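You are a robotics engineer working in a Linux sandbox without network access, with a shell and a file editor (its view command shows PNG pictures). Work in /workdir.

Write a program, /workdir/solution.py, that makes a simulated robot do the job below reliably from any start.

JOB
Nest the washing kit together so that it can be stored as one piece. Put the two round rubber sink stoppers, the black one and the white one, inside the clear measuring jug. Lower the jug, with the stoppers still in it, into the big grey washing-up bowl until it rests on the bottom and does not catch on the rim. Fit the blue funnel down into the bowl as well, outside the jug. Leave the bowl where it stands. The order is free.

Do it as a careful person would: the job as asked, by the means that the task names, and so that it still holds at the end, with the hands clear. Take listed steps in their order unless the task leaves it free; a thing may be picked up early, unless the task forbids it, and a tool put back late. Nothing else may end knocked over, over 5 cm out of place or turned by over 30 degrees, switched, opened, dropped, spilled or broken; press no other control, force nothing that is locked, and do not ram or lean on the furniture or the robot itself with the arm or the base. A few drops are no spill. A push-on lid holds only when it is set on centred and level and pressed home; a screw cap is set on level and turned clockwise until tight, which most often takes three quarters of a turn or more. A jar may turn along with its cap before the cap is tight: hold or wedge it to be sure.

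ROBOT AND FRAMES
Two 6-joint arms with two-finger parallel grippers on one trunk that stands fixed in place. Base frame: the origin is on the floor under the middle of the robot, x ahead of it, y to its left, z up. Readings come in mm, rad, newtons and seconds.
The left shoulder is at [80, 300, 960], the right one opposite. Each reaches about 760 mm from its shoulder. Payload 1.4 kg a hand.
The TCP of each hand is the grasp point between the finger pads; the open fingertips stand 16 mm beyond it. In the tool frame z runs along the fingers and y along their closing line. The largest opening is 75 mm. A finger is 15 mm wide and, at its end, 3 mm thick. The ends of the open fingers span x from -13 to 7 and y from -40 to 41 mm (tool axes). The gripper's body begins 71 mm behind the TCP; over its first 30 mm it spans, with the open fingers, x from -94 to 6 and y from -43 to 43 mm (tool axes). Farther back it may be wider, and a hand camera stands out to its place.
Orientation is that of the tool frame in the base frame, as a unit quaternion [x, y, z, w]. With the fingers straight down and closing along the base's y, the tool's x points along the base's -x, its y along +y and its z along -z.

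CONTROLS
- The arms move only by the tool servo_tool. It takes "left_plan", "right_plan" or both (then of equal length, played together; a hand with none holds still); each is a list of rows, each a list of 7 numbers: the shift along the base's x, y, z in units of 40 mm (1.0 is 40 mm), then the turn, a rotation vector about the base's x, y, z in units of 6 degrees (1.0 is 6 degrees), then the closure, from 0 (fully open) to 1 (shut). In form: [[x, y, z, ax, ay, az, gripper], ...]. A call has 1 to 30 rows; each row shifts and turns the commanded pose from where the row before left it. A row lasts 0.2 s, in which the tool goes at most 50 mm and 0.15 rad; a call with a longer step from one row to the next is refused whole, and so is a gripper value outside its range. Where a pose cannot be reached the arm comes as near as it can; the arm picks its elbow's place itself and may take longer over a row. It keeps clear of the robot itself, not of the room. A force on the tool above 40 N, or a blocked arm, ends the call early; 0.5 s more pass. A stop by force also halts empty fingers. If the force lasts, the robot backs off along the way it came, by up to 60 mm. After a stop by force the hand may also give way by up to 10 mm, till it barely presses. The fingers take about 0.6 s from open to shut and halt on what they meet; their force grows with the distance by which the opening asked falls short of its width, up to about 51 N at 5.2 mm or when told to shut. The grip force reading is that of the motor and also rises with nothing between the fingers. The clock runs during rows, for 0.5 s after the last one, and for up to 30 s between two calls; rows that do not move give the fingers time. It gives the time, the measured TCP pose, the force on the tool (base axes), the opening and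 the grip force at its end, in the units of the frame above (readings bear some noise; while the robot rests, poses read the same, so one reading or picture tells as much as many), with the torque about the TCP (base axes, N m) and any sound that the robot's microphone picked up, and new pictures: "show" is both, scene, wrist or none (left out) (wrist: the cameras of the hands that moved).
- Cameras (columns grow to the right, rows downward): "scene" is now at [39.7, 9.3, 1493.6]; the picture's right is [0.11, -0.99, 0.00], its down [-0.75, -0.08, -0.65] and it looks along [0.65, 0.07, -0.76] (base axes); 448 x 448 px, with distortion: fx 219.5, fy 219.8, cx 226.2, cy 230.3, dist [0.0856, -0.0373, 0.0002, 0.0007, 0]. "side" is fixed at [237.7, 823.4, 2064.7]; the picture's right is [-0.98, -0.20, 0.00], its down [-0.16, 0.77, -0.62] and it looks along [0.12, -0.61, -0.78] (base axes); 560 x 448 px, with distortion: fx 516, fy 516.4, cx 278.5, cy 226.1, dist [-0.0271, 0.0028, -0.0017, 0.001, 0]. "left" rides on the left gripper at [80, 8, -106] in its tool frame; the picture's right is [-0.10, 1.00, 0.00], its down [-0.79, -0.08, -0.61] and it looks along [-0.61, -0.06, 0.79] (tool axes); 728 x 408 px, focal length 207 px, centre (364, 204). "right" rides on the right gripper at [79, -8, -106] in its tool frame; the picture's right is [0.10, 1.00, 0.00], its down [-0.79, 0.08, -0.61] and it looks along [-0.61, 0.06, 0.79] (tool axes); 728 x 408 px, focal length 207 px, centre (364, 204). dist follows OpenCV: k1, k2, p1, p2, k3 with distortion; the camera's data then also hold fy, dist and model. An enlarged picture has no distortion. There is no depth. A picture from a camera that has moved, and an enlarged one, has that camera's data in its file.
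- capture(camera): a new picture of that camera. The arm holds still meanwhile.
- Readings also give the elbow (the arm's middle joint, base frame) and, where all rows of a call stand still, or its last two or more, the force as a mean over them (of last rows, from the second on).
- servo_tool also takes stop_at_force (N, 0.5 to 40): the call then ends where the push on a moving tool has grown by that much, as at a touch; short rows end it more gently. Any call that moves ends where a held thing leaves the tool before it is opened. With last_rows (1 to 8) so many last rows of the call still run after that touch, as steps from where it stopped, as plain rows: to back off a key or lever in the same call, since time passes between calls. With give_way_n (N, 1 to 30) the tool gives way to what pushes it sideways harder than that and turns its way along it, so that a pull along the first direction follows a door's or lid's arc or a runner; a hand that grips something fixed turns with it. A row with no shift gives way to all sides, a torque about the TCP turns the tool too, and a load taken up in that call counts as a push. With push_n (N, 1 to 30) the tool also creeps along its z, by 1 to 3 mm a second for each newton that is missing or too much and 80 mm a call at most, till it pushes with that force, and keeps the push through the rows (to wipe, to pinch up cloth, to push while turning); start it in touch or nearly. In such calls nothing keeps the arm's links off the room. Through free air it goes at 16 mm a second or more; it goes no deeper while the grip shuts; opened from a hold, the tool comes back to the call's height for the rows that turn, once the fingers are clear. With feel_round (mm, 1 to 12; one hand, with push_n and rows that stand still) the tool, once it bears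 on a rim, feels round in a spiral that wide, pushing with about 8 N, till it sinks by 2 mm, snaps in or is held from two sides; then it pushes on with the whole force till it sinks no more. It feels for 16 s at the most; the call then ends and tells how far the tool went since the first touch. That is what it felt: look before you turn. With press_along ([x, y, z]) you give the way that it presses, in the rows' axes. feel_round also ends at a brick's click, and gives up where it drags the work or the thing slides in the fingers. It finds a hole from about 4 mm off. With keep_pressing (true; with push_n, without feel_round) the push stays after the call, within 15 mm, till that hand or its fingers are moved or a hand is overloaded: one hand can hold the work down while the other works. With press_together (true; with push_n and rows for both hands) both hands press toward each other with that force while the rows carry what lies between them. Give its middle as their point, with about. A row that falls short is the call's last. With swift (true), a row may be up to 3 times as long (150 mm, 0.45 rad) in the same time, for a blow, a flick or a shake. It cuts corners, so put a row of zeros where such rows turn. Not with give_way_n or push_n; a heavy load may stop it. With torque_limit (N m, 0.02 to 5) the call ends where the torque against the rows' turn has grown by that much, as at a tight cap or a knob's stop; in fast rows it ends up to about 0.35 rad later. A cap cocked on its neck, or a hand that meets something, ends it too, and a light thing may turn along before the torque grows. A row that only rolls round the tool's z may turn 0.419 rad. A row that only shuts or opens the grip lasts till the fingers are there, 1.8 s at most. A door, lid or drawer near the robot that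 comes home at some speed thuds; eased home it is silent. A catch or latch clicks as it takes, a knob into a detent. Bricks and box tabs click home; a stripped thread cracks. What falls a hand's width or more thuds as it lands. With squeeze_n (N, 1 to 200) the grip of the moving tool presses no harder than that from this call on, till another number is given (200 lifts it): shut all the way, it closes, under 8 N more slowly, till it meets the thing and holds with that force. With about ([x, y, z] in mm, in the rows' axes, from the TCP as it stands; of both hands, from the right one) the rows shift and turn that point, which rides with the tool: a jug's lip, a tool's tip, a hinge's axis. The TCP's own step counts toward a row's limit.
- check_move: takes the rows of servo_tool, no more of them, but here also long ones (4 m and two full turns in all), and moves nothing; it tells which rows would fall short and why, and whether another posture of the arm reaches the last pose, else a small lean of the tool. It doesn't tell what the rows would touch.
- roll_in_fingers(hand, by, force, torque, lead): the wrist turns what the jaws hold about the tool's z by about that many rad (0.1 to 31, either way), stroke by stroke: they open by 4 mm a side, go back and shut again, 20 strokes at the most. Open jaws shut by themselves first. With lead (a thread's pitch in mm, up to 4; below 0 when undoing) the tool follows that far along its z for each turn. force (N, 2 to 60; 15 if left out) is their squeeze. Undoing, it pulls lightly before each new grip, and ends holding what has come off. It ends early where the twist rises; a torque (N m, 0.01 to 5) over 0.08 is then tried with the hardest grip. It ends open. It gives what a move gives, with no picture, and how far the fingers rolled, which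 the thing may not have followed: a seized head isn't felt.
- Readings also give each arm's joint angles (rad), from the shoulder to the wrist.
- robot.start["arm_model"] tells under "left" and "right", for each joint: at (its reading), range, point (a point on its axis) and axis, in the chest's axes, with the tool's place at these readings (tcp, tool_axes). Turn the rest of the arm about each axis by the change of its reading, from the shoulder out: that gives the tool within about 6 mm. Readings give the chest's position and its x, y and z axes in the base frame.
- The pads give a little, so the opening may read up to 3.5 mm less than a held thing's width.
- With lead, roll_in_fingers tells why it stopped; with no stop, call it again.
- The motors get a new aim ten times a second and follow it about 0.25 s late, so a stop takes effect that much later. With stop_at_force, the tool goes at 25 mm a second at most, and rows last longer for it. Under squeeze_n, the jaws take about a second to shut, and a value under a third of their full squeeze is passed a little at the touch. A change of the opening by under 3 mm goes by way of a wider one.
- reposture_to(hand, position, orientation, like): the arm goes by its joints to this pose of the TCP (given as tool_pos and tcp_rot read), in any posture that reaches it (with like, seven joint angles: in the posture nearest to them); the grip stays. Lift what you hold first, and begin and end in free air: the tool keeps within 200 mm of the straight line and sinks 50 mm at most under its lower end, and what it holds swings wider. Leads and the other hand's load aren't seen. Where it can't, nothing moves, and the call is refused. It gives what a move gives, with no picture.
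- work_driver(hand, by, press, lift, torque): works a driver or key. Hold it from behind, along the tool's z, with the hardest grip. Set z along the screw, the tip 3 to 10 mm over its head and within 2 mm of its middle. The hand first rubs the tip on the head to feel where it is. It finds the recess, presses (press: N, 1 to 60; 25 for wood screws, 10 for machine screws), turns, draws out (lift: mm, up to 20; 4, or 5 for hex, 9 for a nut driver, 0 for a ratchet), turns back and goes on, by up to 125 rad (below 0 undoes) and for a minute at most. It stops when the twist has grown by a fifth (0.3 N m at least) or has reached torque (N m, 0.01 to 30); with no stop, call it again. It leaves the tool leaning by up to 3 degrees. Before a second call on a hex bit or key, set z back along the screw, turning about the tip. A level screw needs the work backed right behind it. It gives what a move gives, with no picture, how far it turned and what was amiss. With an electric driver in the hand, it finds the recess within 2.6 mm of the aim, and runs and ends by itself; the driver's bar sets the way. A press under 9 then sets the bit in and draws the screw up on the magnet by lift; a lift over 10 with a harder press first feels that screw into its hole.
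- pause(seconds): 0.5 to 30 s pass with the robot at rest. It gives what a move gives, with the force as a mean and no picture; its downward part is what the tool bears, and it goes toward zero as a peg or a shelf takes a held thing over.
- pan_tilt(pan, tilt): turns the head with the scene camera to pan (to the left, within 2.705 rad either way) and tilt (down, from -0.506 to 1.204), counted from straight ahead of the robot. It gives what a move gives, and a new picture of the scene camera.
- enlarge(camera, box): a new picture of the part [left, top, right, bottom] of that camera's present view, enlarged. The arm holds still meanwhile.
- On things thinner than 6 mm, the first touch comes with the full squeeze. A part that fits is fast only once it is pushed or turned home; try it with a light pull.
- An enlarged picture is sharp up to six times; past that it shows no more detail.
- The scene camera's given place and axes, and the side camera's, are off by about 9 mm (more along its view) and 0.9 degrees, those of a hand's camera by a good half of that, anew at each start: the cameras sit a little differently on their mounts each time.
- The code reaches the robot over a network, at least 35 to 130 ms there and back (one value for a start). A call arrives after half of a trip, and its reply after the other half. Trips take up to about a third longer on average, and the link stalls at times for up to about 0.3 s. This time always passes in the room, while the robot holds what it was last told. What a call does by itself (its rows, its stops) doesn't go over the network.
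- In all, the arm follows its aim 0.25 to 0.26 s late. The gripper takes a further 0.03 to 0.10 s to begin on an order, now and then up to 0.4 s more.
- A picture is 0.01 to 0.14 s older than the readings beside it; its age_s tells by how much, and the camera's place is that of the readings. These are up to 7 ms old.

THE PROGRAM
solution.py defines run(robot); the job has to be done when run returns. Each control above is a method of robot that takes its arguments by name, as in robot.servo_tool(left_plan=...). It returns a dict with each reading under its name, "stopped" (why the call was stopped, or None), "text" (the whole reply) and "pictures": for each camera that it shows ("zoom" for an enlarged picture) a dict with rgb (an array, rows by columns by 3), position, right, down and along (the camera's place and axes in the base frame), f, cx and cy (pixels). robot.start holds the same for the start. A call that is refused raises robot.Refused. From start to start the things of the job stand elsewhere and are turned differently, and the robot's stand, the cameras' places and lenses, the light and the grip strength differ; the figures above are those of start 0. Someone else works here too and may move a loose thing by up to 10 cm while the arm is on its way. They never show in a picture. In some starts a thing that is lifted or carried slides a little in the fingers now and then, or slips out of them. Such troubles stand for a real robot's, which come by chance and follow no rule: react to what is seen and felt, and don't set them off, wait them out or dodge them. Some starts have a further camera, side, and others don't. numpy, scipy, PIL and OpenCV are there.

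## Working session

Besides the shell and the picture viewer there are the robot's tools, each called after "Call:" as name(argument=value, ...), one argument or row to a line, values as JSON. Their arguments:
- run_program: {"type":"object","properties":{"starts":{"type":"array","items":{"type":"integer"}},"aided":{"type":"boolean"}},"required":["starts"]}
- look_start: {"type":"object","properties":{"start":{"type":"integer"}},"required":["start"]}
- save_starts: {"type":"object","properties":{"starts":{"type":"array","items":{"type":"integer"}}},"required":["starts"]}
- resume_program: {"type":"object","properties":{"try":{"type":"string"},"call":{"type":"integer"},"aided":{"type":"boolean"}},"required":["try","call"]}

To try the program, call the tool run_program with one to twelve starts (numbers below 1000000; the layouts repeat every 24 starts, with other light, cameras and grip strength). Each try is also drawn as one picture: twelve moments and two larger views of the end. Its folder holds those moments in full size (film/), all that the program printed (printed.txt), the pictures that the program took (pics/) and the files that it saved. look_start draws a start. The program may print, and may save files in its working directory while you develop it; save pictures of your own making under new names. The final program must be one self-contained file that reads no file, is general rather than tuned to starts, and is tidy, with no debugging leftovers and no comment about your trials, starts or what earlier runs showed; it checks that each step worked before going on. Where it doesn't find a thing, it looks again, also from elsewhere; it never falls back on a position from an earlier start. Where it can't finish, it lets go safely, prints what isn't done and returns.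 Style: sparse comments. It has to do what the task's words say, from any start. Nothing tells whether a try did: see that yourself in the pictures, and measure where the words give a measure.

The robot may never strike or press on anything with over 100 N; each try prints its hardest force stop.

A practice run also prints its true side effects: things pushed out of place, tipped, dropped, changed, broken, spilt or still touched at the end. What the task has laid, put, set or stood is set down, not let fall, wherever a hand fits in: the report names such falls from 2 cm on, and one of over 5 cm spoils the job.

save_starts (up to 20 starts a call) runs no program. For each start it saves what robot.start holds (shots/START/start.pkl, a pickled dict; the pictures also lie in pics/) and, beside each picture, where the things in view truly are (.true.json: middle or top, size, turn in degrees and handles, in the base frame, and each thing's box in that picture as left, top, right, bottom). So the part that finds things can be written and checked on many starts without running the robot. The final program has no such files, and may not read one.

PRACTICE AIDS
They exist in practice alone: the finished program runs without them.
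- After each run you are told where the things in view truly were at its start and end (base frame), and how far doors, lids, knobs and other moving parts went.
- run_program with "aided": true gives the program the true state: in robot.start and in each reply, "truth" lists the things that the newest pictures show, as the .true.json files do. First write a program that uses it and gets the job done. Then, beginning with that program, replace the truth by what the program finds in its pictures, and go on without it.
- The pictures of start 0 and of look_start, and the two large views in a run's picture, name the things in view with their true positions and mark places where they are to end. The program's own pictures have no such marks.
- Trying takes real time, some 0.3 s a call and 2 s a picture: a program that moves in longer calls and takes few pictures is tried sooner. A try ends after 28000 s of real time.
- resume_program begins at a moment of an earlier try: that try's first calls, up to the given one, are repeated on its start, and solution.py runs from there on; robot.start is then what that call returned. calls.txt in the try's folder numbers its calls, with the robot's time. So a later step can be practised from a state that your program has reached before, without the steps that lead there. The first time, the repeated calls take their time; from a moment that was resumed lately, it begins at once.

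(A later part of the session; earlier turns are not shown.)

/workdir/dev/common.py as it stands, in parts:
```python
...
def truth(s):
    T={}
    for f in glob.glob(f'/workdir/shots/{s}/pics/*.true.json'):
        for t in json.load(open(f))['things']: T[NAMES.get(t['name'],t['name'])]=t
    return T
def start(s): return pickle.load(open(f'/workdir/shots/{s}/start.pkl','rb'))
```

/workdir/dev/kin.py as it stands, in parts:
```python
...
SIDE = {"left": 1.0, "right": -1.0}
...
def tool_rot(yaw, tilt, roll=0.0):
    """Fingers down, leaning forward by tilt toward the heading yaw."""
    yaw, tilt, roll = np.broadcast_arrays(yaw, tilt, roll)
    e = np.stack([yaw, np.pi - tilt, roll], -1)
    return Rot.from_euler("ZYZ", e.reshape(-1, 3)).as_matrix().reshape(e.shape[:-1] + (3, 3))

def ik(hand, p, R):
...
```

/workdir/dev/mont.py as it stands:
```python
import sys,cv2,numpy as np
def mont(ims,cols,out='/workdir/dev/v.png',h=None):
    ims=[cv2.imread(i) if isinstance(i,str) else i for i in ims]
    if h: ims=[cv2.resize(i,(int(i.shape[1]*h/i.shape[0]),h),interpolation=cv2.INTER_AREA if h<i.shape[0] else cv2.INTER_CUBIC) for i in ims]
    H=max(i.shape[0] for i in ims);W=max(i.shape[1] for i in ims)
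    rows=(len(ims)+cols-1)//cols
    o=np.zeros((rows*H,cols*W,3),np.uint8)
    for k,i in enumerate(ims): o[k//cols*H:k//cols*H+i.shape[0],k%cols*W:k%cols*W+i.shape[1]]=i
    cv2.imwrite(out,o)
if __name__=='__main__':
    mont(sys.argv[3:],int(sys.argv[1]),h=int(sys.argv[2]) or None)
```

View /workdir/dev/v.png

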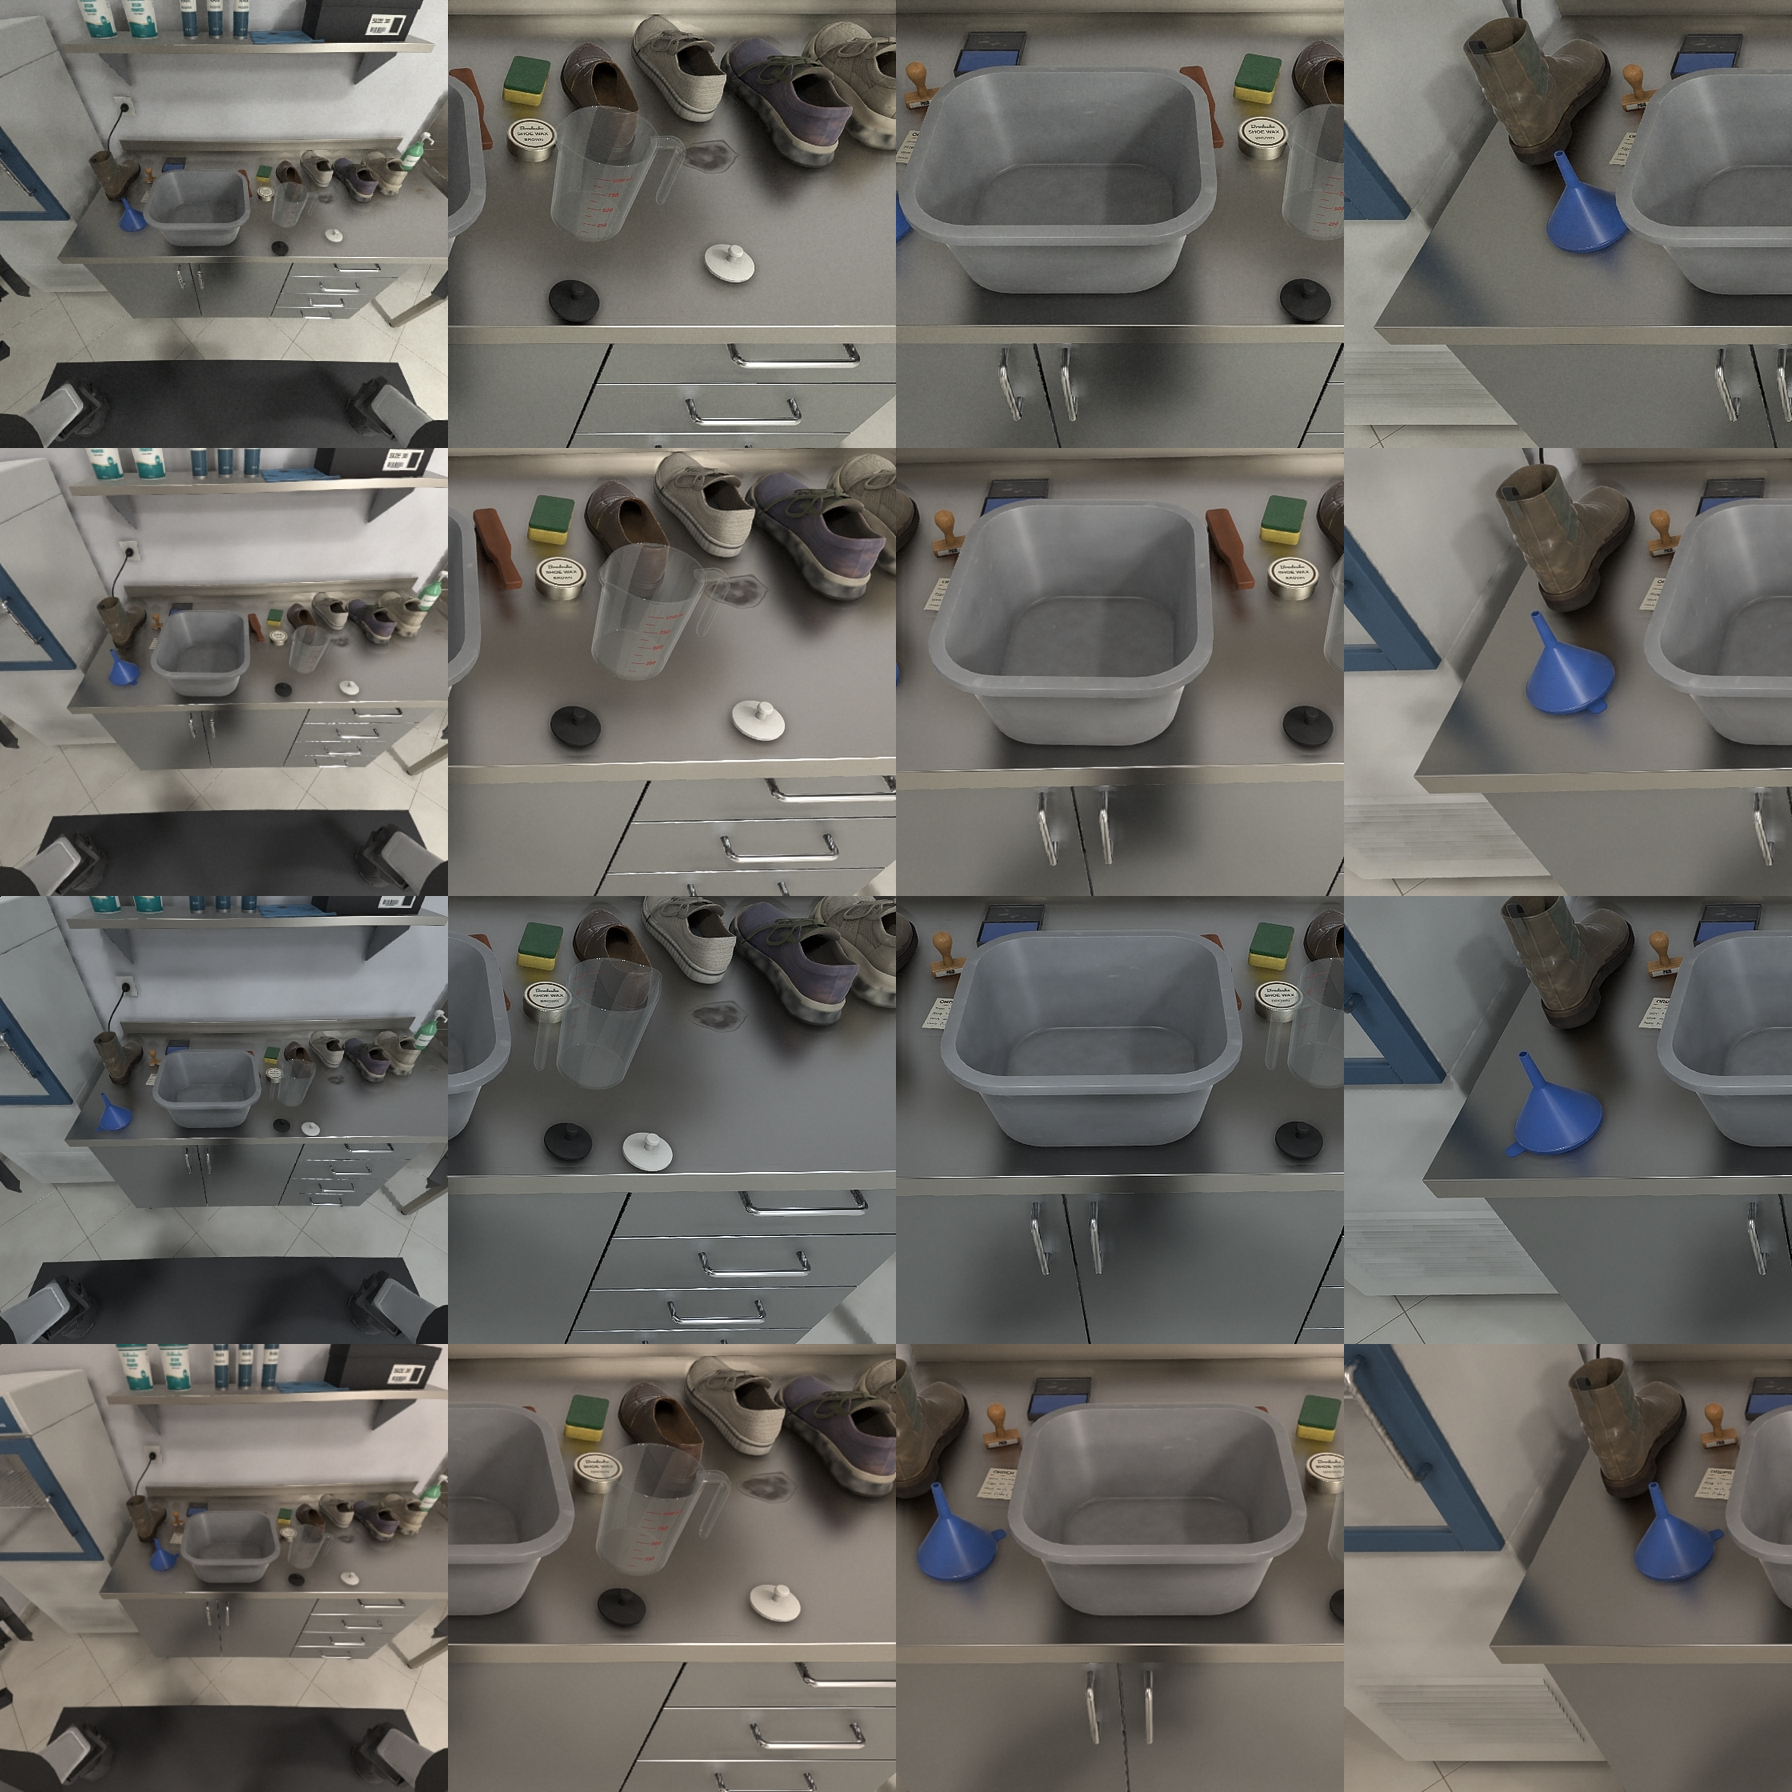

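```bash
cd /workdir/dev; python -c "
import pickle,numpy as np
from mont import mont
ims=[]
for s in (5,):
    log=pickle.load(open(f'../runs/005_start{s}/log.pkl','rb'))
    for l in log:
        if l[0]!='scene': ims.append(l[3]['rgb'][:,:,::-1].copy())
mont(ims,2)
print(log[-1][2]); print({k:v for k,v in log[-1][3].items() if k!='rgb'}); print({k:v for k,v in log[0][3].items() if k!='rgb'}); print(log[-1][4])
"; cat ../runs/005_start1/printed.txt | head
```

```text
{'stopped': None, 'text': "time_s: 21.6\nleft_tool_pos: [547.6, 396.9, 1023.9]\nleft_tcp_rot: [-0.095, 0.932, 0.036, 0.347]\nleft_ft_force: [-6.8, -1.7, -2.5]\nleft_ft_torque: [0.0, -0.04, 0.07]\nleft_gripper_width: 52.8\nleft_grip_force: 0.2\nleft_joint angles: [-0.194, 0.401, 0.0, 1.285, 0.744, 1.578, 0.005]\nleft_elbow: [181.0, 324.2, 1202.8]\nright_tool_pos: [530.2, -223.7, 961.8]\nright_tcp_rot: [-0.074, 0.962, 0.02, 0.261]\nright_ft_force: [-5.8, -1.6, -1.1]\nright_ft_torque: [0.0, -0.07, -0.05]\nright_gripper_width: 52.8\nright_grip_force: 0.0\nright_joint angles: [0.162, 0.475, 0.0, 1.351, 0.787, 1.574, 0.007]\nright_elbow: [198.9, -276.8, 1195.0]\nleft joints allow a turn about the tool's z of: [2.094, -2.094]\nchest position: [-0.1, -0.1, 960.1]\nchest axes: [[1.0, 0.0, 0.0], [0.0, 1.0, 0.0], [0.0, 0.0, 1.0]]\nhead pan, tilt: [-0.002, 0.85]", 'time_s': 21.6, 'left_tool_pos': [547.6, 396.9, 1023.9], 'left_tcp_rot': [-0.095, 0.932, 0.036, 0.347], 'left_ft_force': [-6.8, -1.7, -2.5], 'left_ft_torque': [0.0, -0.04, 0.07], 'left_gripper_width': 52.8, 'left_grip_force': 0.2, 'left_joint angles': [-0.194, 0.401, 0.0, 1.285, 0.744, 1.578, 0.005], 'left_elbow': [181.0, 324.2, 1202.8], 'right_tool_pos': [530.2, -223.7, 961.8], 'right_tcp_rot': [-0.074, 0.962, 0.02, 0.261], 'right_ft_force': [-5.8, -1.6, -1.1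], 'right_ft_torque': [0.0, -0.07, -0.05], 'right_gripper_width': 52.8, 'right_grip_force': 0.0, 'right_joint angles': [0.162, 0.475, 0.0, 1.351, 0.787, 1.574, 0.007], 'right_elbow': [198.9, -276.8, 1195.0], "left joints allow a turn about the tool's z of": [2.094, -2.094], 'chest position': [-0.1, -0.1, 960.1], 'chest axes': [[1.0, 0.0, 0.0], [0.0, 1.0, 0.0], [0.0, 0.0, 1.0]], 'head pan, tilt': [-0.002, 0.85], 'truth': [{'name': 'black sink stopper', 'centre': [579.0, -215.0, 876.0], 'size': [62.0, 62.0, 37.0], 'yaw': 6.0, 'tilt': 0, 'foot_top_z': [858.0, 895.0]}, {'name': 'measuring jug', 'centre': [727.0, -262.0, 930.0], 'size': [173.0, 120.0, 145.0], 'yaw': 112.0, 'tilt': 0, 'foot_top_z': [858.0, 1003.0], 'handles': [[696.0, -188.0, 938.0]]}, {'name': 'white sink stopper', 'centre': [582.0, -384.0, 876.0], 'size': [62.0, 62.0, 37.0], 'yaw': -30.0, 'tilt': 0, 'foot_top_z': [858.0, 895.0]}, {'name': 'washing up bowl', 'centre': [700.0, 50.0, 933.0], 'size': [360.0, 320.0, 150.0], 'yaw': -90.0, 'tilt': 0, 'foot_top_z': [858.0, 1008.0]}, {'name': 'funnel', 'centre': [620.0, 408.0, 920.0], 'size': [135.0, 115.0, 125.0], 'yaw': 137.0, 'tilt': 0, 'foot_top_z': [858.0, 983.0]}, {'name': "brown wax tin's lid", 'centre': [870.0, -230.0, 878.0], 'size': [81.0, 79.0, 11.0], 'yaw': -90.0, 'tilt': 0, 'foot_top_z': [872.0, 883.0]}, {'name': 'brown wax tin', 'centre': [870.0, -230.0, 869.0], 'size': [74.0, 74.0, 22.0], 'yaw': -90.0, 'tilt': 0, 'foot_top_z': [858.0, 880.0]}, {'name': 'order card', 'centre': [860.0, 270.0, 858.0], 'size': [127.0, 76.0, 1.0], 'yaw': -97.0, 'tilt': 0, 'foot_top_z': [858.0, 859.0]}, {'name': 'left brown ankle boot', 'centre': [970.0, 450.0, 951.0], 'size': [296.0, 111.0, 186.0], 'yaw': 0.0, 'tilt': 0, 'foot_top_z': [858.0, 1044.0]}, {'name': 'polishing brush',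 'centre': [930.0, -138.0, 877.0], 'size': [200.0, 40.0, 39.0], 'yaw': 8.0, 'tilt': 0, 'foot_top_z': [858.0, 897.0]}]}
{'position': array([ 418.4,  379.1, 1052.8]), 'right': array([-0.1266,  0.9898,  0.065 ]), 'down': array([ 0.2082, -0.0376,  0.9774]), 'along': array([ 0.9699,  0.1373, -0.2013]), 'f': 420.2, 'cx': 376.2, 'cy': 369.4, 'age_s': 0.054}
{'position': array([ 4.0600e+01, -2.0000e-01,  1.4942e+03]), 'right': array([-0.0015, -1.    ,  0.    ]), 'down': array([-0.7518,  0.0011, -0.6594]), 'along': array([ 0.6594, -0.001 , -0.7518]), 'f': 227.5, 'cx': 226.2, 'cy': 230.3, 'fy': 227.8, 'dist': array([ 0.0856, -0.0373,  0.0002,  0.0007,  0.    ]), 'model': 'radial', 'age_s': 0.055}
{'black': {'name': 'black sink stopper', 'centre': [579.0, -215.0, 876.0], 'size': [62.0, 62.0, 37.0], 'yaw': 6.0, 'tilt': 0, 'foot_top_z': [858.0, 895.0]}, 'jug': {'name': 'measuring jug', 'centre': [727.0, -262.0, 930.0], 'size': [173.0, 120.0, 145.0], 'yaw': 112.0, 'tilt': 0, 'foot_top_z': [858.0, 1003.0], 'handles': [[696.0, -188.0, 938.0]]}, 'white': {'name': 'white sink stopper', 'centre': [582.0, -384.0, 876.0], 'size': [62.0, 62.0, 37.0], 'yaw': -30.0, 'tilt': 0, 'foot_top_z': [858.0, 895.0]}, 'bowl': {'name': 'washing up bowl', 'centre': [700.0, 50.0, 933.0], 'size': [360.0, 320.0, 150.0], 'yaw': -90.0, 'tilt': 0, 'foot_top_z': [858.0, 1008.0]}, 'funnel': {'name': 'funnel', 'centre': [620.0, 408.0, 920.0], 'size': [135.0, 115.0, 125.0], 'yaw': 137.0, 'tilt': 0, 'foot_top_z': [858.0, 983.0]}}
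```

View /workdir/dev/v.png

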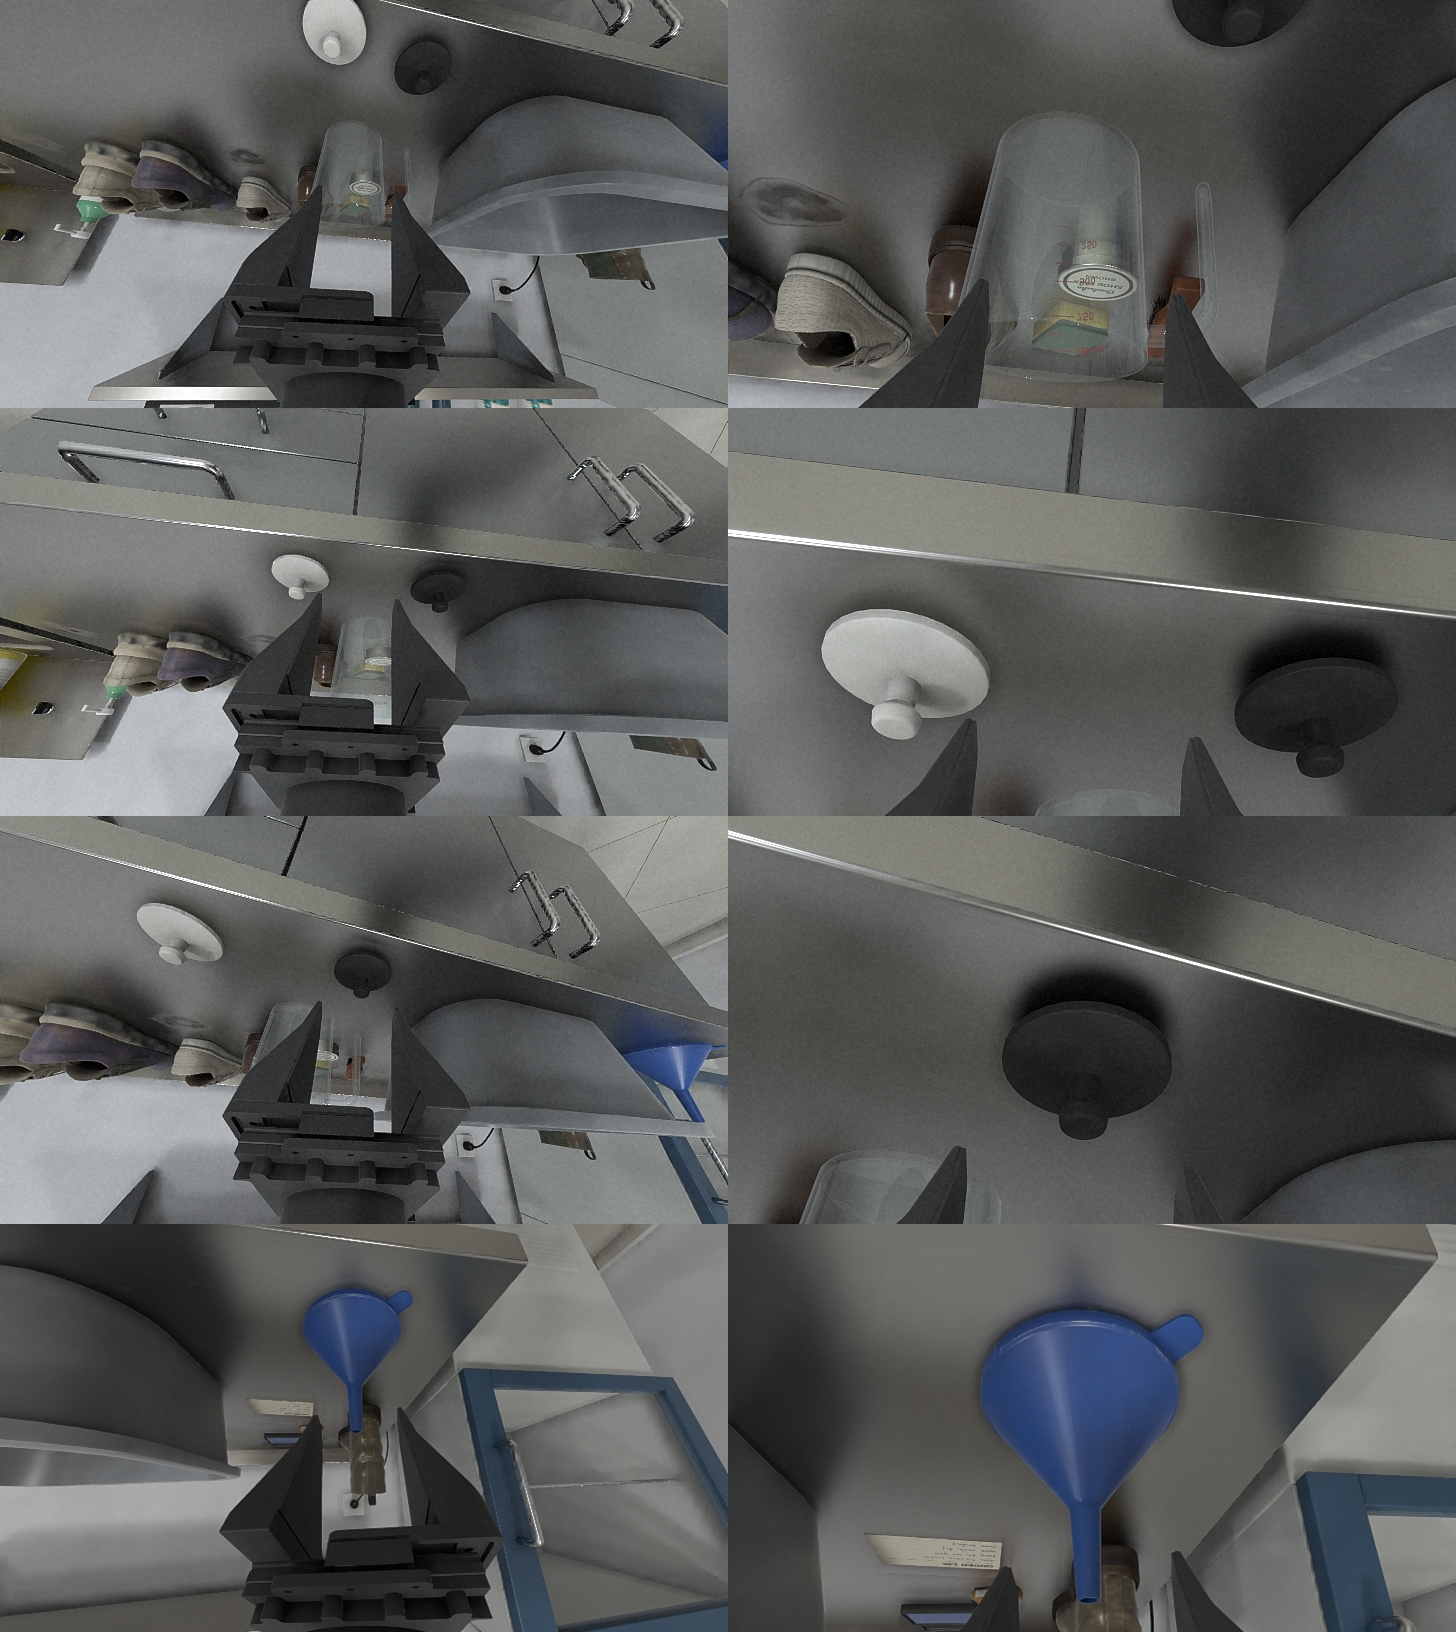

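```bash
cd /workdir/dev; cat > t6.py <<'E'
from kin import *; from common import *
np.set_printoptions(precision=1,suppress=True,linewidth=200)
d=start(0); print(d['arm_model']['right']['range'],d['arm_model']['left']['range']); print([k for k in d])
for s in (1,4,6,8,10,14):
    log=pickle.load(open(f'../runs/005_start{s}/log.pkl','rb')); T=truth(s); prev={h:ik(h,np.array([230,480*k,1050.]),tool_rot(k*np.radians(46),np.radians(35)))[0] for h,k in SIDE.items()}
    for h,n,back,z,tl in (('right','jug',170,1060,35),('right','white',50,960,30),('right','black',50,960,30),('left','funnel',70,1020,40)):
        c=T[n]['centre']; a=np.arctan2(c[1]-300*SIDE[h],c[0]-60)
        p=np.array([c[0]-back*np.cos(a),c[1]-back*np.sin(a),z]);R=tool_rot(a,np.radians(tl))
        r=[l for l in log if l[0]==h and l[1]==n][0][2]
        q=ik(h,p,R)[0]; qr=np.array(r[h+'_joint angles'])[[0,1,3,4,5,6]]
        print(s,h,'%6s'%n,'dq',(q-prev[h])*1000,'read-cmd mrad',(qr-q)*1000,np.array(r[h+'_tool_pos'])-p); prev[h]=q
E
python t6.py; cat ../runs/004_start0/printed.txt | cut -c1-220 | head -40
```

```text
[[-2.58309, 3.01942], [-1.53589, 2.05949], [0.0, 0.0], [0.03491, 3.05433], [-1.53589, 1.53589], [0.03491, 3.10669], [-2.05949, 2.05949]] [[-2.58309, 3.01942], [-1.53589, 2.05949], [0.0, 0.0], [0.03491, 3.05433], [-1.53589, 1.53589], [0.03491, 3.10669], [-2.05949, 2.05949]]
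['stopped', 'text', 'time_s', 'left_tool_pos', 'left_tcp_rot', 'left_ft_force', 'left_ft_torque', 'left_gripper_width', 'left_grip_force', 'left_joint angles', 'left_elbow', 'right_tool_pos', 'right_tcp_rot', 'right_ft_force', 'right_ft_torque', 'right_gripper_width', 'right_grip_force', 'right_joint angles', 'right_elbow', 'chest position', 'chest axes', 'head pan, tilt', 'pictures', 'arm_model']
1 right    jug dq [ 889.7  740.2 -717.   -23.2    8.4   12. ] read-cmd mrad [-2.2 -7.3 10.4 -5.9  7.2 10. ] [-1.  -2.   0.2]
1 right  white dq [-279.7  183.3  113.8 -209.8    0.    -0. ] read-cmd mrad [ 5.5 -8.5 -0.4  2.9  3.2  0. ] [-0.2  1.7  4.2]
1 right  black dq [ 433.2 -235.2  320.4  -85.3    0.     0. ] read-cmd mrad [-2.7  9.6 -1.8 -0.8 -6.8 -0. ] [ 0.3 -0.  -3.8]
1 left funnel dq [ 699.3 1030.6 -935.4 -182.5    8.4   12. ] read-cmd mrad [-5.8 -6.7 -0.2 -3.6  2.2  9. ] [0.2 2.6 3.9]
4 right    jug dq [ 791.   721.4 -692.6  -28.9    8.4   12. ] read-cmd mrad [-1.6 -4.5  0.  -0.2  9.2  7. ] [-0.5 -2.   1.6]
4 right  white dq [-242.7   74.5  269.8 -257.1    0.    -0. ] read-cmd mrad [  5.1 -12.   -1.8   3.8   2.2   0. ] [-0.3  2.2  5.4]
4 right  black dq [473.8 -41.5  55.3 -13.8   0.    0. ] read-cmd mrad [-3.7 -7.5  2.8 -0.3 -3.8 -0. ] [-0.3 -1.5  2. ]
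4 left funnel dq [ 657.5  883.  -712.1 -258.2    8.4   12. ] read-cmd mrad [-2.  -9.1  5.5 -6.9  7.2  3. ] [-0.6  2.1  2.4]
6 right    jug dq [ 809.1  238.7 -195.3  -43.4    8.4   12. ] read-cmd mrad [-10.7  -6.8   4.7   7.3  -1.8   3. ] [-3.1 -3.3 -0.6]
6 right  white dq [-315.8  224.6  166.7 -304.1    0.    -0. ] read-cmd mrad [-1.9  0.6 -8.  -1.6 -4.8 -7. ] [ 2.1 -0.9  1.9]
6 right  black dq [ 611.8  120.  -129.     9.     0.     0. ] read-cmd mrad [ -6.7  -4.4   9.  -12.6   0.2   7. ] [ 0.9 -1.9 -0.8]
6 left funnel dq [ 515.5  392.5 -127.4 -352.4    8.4   12. ] read-cmd mrad [ -5.  -13.6  13.8  10.3  -1.8   5. ] [-6.3 -0.5 -1.9]
8 right    jug dq [ 794.   880.4 -911.1   30.7    8.4   12. ] read-cmd mrad [  4.4 -25.5  38.5 -24.8  14.2  16. ] [-2.4  0.1  0.4]
8 right  white dq [-272.7  181.1   95.6 -189.4    0.    -0. ] read-cmd mrad [  1.1 -10.6   9.    6.6  -1.8  -3. ] [-3.6  1.4  1.6]
8 right  black dq [ 372.  -124.2  191.8  -67.6    0.     0. ] read-cmd mrad [-2.9 13.6  2.1 -1.8  0.2  3. ] [-0.  -0.9 -7.1]
8 left funnel dq [  842.2  1380.4 -1550.1    82.4     8.4    12. ] read-cmd mrad [ -3.7 -22.5  35.5 -19.5   0.2   3. ] [-0.4  2.8  2.9]
10 right    jug dq [ 697.5  778.9 -768.5  -10.5    8.4   12. ] read-cmd mrad [ -0.1 -15.   14.9  -6.6   9.2   5. ] [-2.2 -1.4  1.5]
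10 right  white dq [ -12.3 -127.8  531.4 -316.3    0.     0. ] read-cmd mrad [  3.3  13.8 -14.4  14.6  -1.8   2. ] [ 0.4  1.7 -1.7]
10 right  black dq [ 290.9  198.9 -260.2   61.3    0.    -0. ] read-cmd mrad [-3.7 -5.1  3.8 -3.7  0.2  7. ] [-0.  -1.3  1.1]
10 left funnel dq [ 683.6  842.6 -654.7 -275.2    8.4   12. ] read-cmd mrad [ -2.2 -11.7   7.1  -1.9   7.2   2. ] [-2.2  1.4  2.7]
14 right    jug dq [ 759.5  716.3 -686.   -30.3    8.4   12. ] read-cmd mrad [-0.  -6.4  1.5 -2.8 10.2  7. ] [-0.4 -1.6  1.8]
14 right  white dq [-255.3   43.8  311.2 -267.7    0.     0. ] read-cmd mrad [  1.2  -8.2 -12.7  11.9  -1.8  -0. ] [0.7 0.6 6. ]
14 right  black dq [411.6 -58.6  75.5 -16.9   0.   -0. ] read-cmd mrad [0.6 5.4 0.8 4.8 3.2 7. ] [-1.5 -0.3 -3.4]
14 left funnel dq [ 798.8  520.8 -256.3 -351.8    8.4   12. ] read-cmd mrad [-0.3 -5.9 11.8 -0.3  7.2  9. ] [-2.6  0.8 -2.8]
right 1.5 [ 306 -300  980] err [-1.7  0.3 -2.9] [ 0.3  0.6 -0.1] [-0.4, -0.4, -2.5] 74.9 0.2 None [] {}
right 3.2 [ 389. -353.  970.] err [-0.7  0.   0. ] [-0.1  0.6 -0. ] [4.5, 0.7, 2.4] 45.1 0.0 None [] {}
right 4.4 [ 424. -343.  935.] err [-1.6  0.8  3.1] [ 0.1 -0.1  0.5] [-2.7, 0.4, 1.6] 45.1 0.0 None [] {}
right 5.8 [ 435. -343.  899.] err [ 0.9 -0.9  4.6] [ 0.1 -0.3  0.5] [-0.5, -1.0, 2.4] 45.1 0.1 None [] {}
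right 6.9 [ 435. -343.  899.] err [ 0.7 -0.9  4.6] [ 0.1 -0.3  0. ] [-0.1, -1.3, 1.6] 0.0 36.0 None [] {}
right 7.8 [ 435. -343.  940.] err [-0.9 -0.7 -6.1] [0.3 0.7 0.2] [1.4, -1.0, -2.5] 0.0 35.7 None [] {}
{'name': 'white sink stopper', 'centre': [431.0, -399.0, 876.0], 'size': [62.0, 62.0, 37.0], 'yaw': -161.0, 'tilt': 0, 'foot_top_z': [858.0, 895.0]}
right 9.5 [ 435. -343. 1060.] err [-0.3  0.5 -0.5] [ 0.1 -0.4  0.3] [-5.9, 0.2, -5.4] 0.0 36.0 None [] {}
right 11.6 [ 553. -250. 1060.] err [-0.5 -1.   3.2] [ 0.2 -0.2  0.2] [3.6, 0.5, 1.3] 0.0 35.9 None [] {}
{'name': 'white sink stopper', 'centre': [431.0, -399.0, 876.0], 'size': [62.0, 62.0, 37.0], 'yaw': -161.0, 'tilt': 0, 'foot_top_z': [858.0, 895.0]}
right 13.0 [ 553. -250.  975.] err [-0.4 -0.5 -4. ] [-0.   0.7  0.1] [8.4, 0.8, 2.2] 0.0 35.6 None [] {}
right 17.4 [ 553. -250.  900.] err [ 7.1  0.7 11.7] [ 0.3 -1.9  0.2] [2.0, 0.3, 2.9] 0.0 35.9 None [] {}
{'name': 'white sink stopper', 'centre': [431.0, -399.0, 876.0], 'size': [62.0, 62.0, 37.0], 'yaw': -161.0, 'tilt': 0, 'foot_top_z': [858.0, 895.0]} {'name': 'measuring jug', 'centre': [550.0, -265.0, 931.0], 'size': [17
right 18.3 [ 553. -250.  903.] err [7.1 0.5 8.9] [ 0.3 -1.9  0.2] [0.4, 0.2, 1.2] 0.0 35.8 None [] {}
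right 19.2 [ 553. -250.  903.] err [13.5  1.5 13.9] [ 0.6 -3.4  0.1] [2.2, 0.1, 3.4] 23.4 0.1 None [] {}
right 21.2 [ 550. -250. 1060.] err [ 0.2 -1.7  4.9] [ 0.4 -0.5 -0. ] [-11.1, -1.3, -7.2] 24.0 0.0 None [] {}
{'name': 'white sink stopper', 'centre': [431.0, -399.0, 876.0], 'size': [62.0, 62.0, 37.0], 'yaw': -161.0, 'tilt': 0, 'foot_top_z': [858.0, 895.0]} {'name': 'measuring jug', 'centre': [550.0, -266.0, 930.0], 'size': [17
right 23.0 [ 400. -250. 1060.] err [ 1.8 -0.5  0.2] [0.3 0.3 0.3] [4.8, 0.0, 3.6] 24.0 0.1 None [] {}
right 24.6 [ 384. -205.  970.] err [ 0.2 -1.9  4.8] [ 0.2 -0.4  0.3] [1.8, 0.4, 2.3] 45.1 0.0 None [] {}
right 25.9 [ 419. -195.  935.] err [-4.4 -1.9  0.5] [-0.   0.3  0.2] [-4.0, -1.8, -0.5] 45.1 0.0 None [] {}
right 27.2 [ 430. -195.  899.] err [0.2 1.1 6.9] [ 0.2 -0.6 -0.1] [0.4, 0.6, 2.4] 45.1 0.1 None [] {}
right 28.3 [ 430. -195.  899.] err [0.3 0.9 6.9] [ 0.2 -0.6 -0.1] [0.2, 1.7, 2.5] 16.0 50.8 None [] {}
right 29.2 [ 430. -195.  940.] err [-2.2 -0.9 -5.4] [-0.3  0.8 -0.2] [-4.5, -1.1, -3.2] 16.0 50.8 None [] {}
{'name': 'black sink stopper', 'centre': [431.0, -195.0, 905.0], 'size': [62.0, 62.0, 37.0], 'yaw': -35.0, 'tilt': 2, 'foot_top_z': [885.0, 925.0]}
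right 30.9 [ 430. -195. 1060.] err [-2.1 -1.2  0. ] [ 0.1 -0.3 -0.1] [-5.3, -0.9, -4.4] 16.0 50.6 None [] {}
right 32.6 [ 552.5 -250.  1060. ] err [-3.7 -1.3  0.7] [-0.2  0.5 -0.3] [-1.0, 0.8, 0.0] 16.0 51.3 None [] {}
{'name': 'black sink stopper', 'centre': [558.0, -250.0, 1033.0], 'size': [62.0, 62.0, 37.0], 'yaw': -35.0, 'tilt': 10, 'foot_top_z': [1008.0, 1058.0]}
right 34.1 [ 552.5 -250.   975. ] err [-1.5 -0.1  4.2] [-0.3 -0.1  0.2] [-9.8, -0.4, -4.0] 16.0 50.9 None [] {}
right 35.2 [ 552.5 -250.   900. ] err [-0.2  0.3 76.4] [-0.4 -0.1  0.2] [-3.5, 0.1, -2.0] 16.0 50.8 stopped in row 3 (right hand): the force on the tool changed by as much as was asked; the commanded pose now lies on the
{'name': 'black sink stopper', 'centre': [556.0, -249.0, 946.0], 'size': [62.0, 62.0, 37.0], 'yaw': -34.0, 'tilt': 1, 'foot_top_z': [927.0, 966.0]} {'name': 'measuring jug', 'centre': [550.0, -265.0, 930.0], 'size': [173
right 36.1 [ 552.3 -249.7  979.4] err [1.  0.2 4.2] [ 0.4 -0.4 -0. ] [-7.1, -0.2, -3.0] 16.0 50.9 None [] {}
right 37.4 [ 552.3 -249.7  979.4] err [1.  0.3 4.3] [ 0.3 -0.4  0.1] [-4.8, -0.6, -1.9] 24.0 0.0 None [] {}
right 38.8 [ 549.5 -250.  1060. ] err [ 2.8  0.6 -8.5] [ 0.5  1.4 -0.1] [-4.2, -0.9, -4.7] 24.0 0.1 None [] {}
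{'name': 'black sink stopper', 'centre': [557.0, -248.0, 880.0], 'size': [62.0, 62.0, 37.0], 'yaw': -34.0, 'tilt': 0, 'foot_top_z': [862.0, 899.0]} {'name': 'measuring jug', 'centre': [550.0, -265.0, 930.0], 'size': [173
right 40.6 [ 400. -250. 1060.] err [ 2.8 -1.7  1.1] [0.7 0.6 0.3] [3.3, -0.7, 2.9] 24.0 0.1 None [] {}
```

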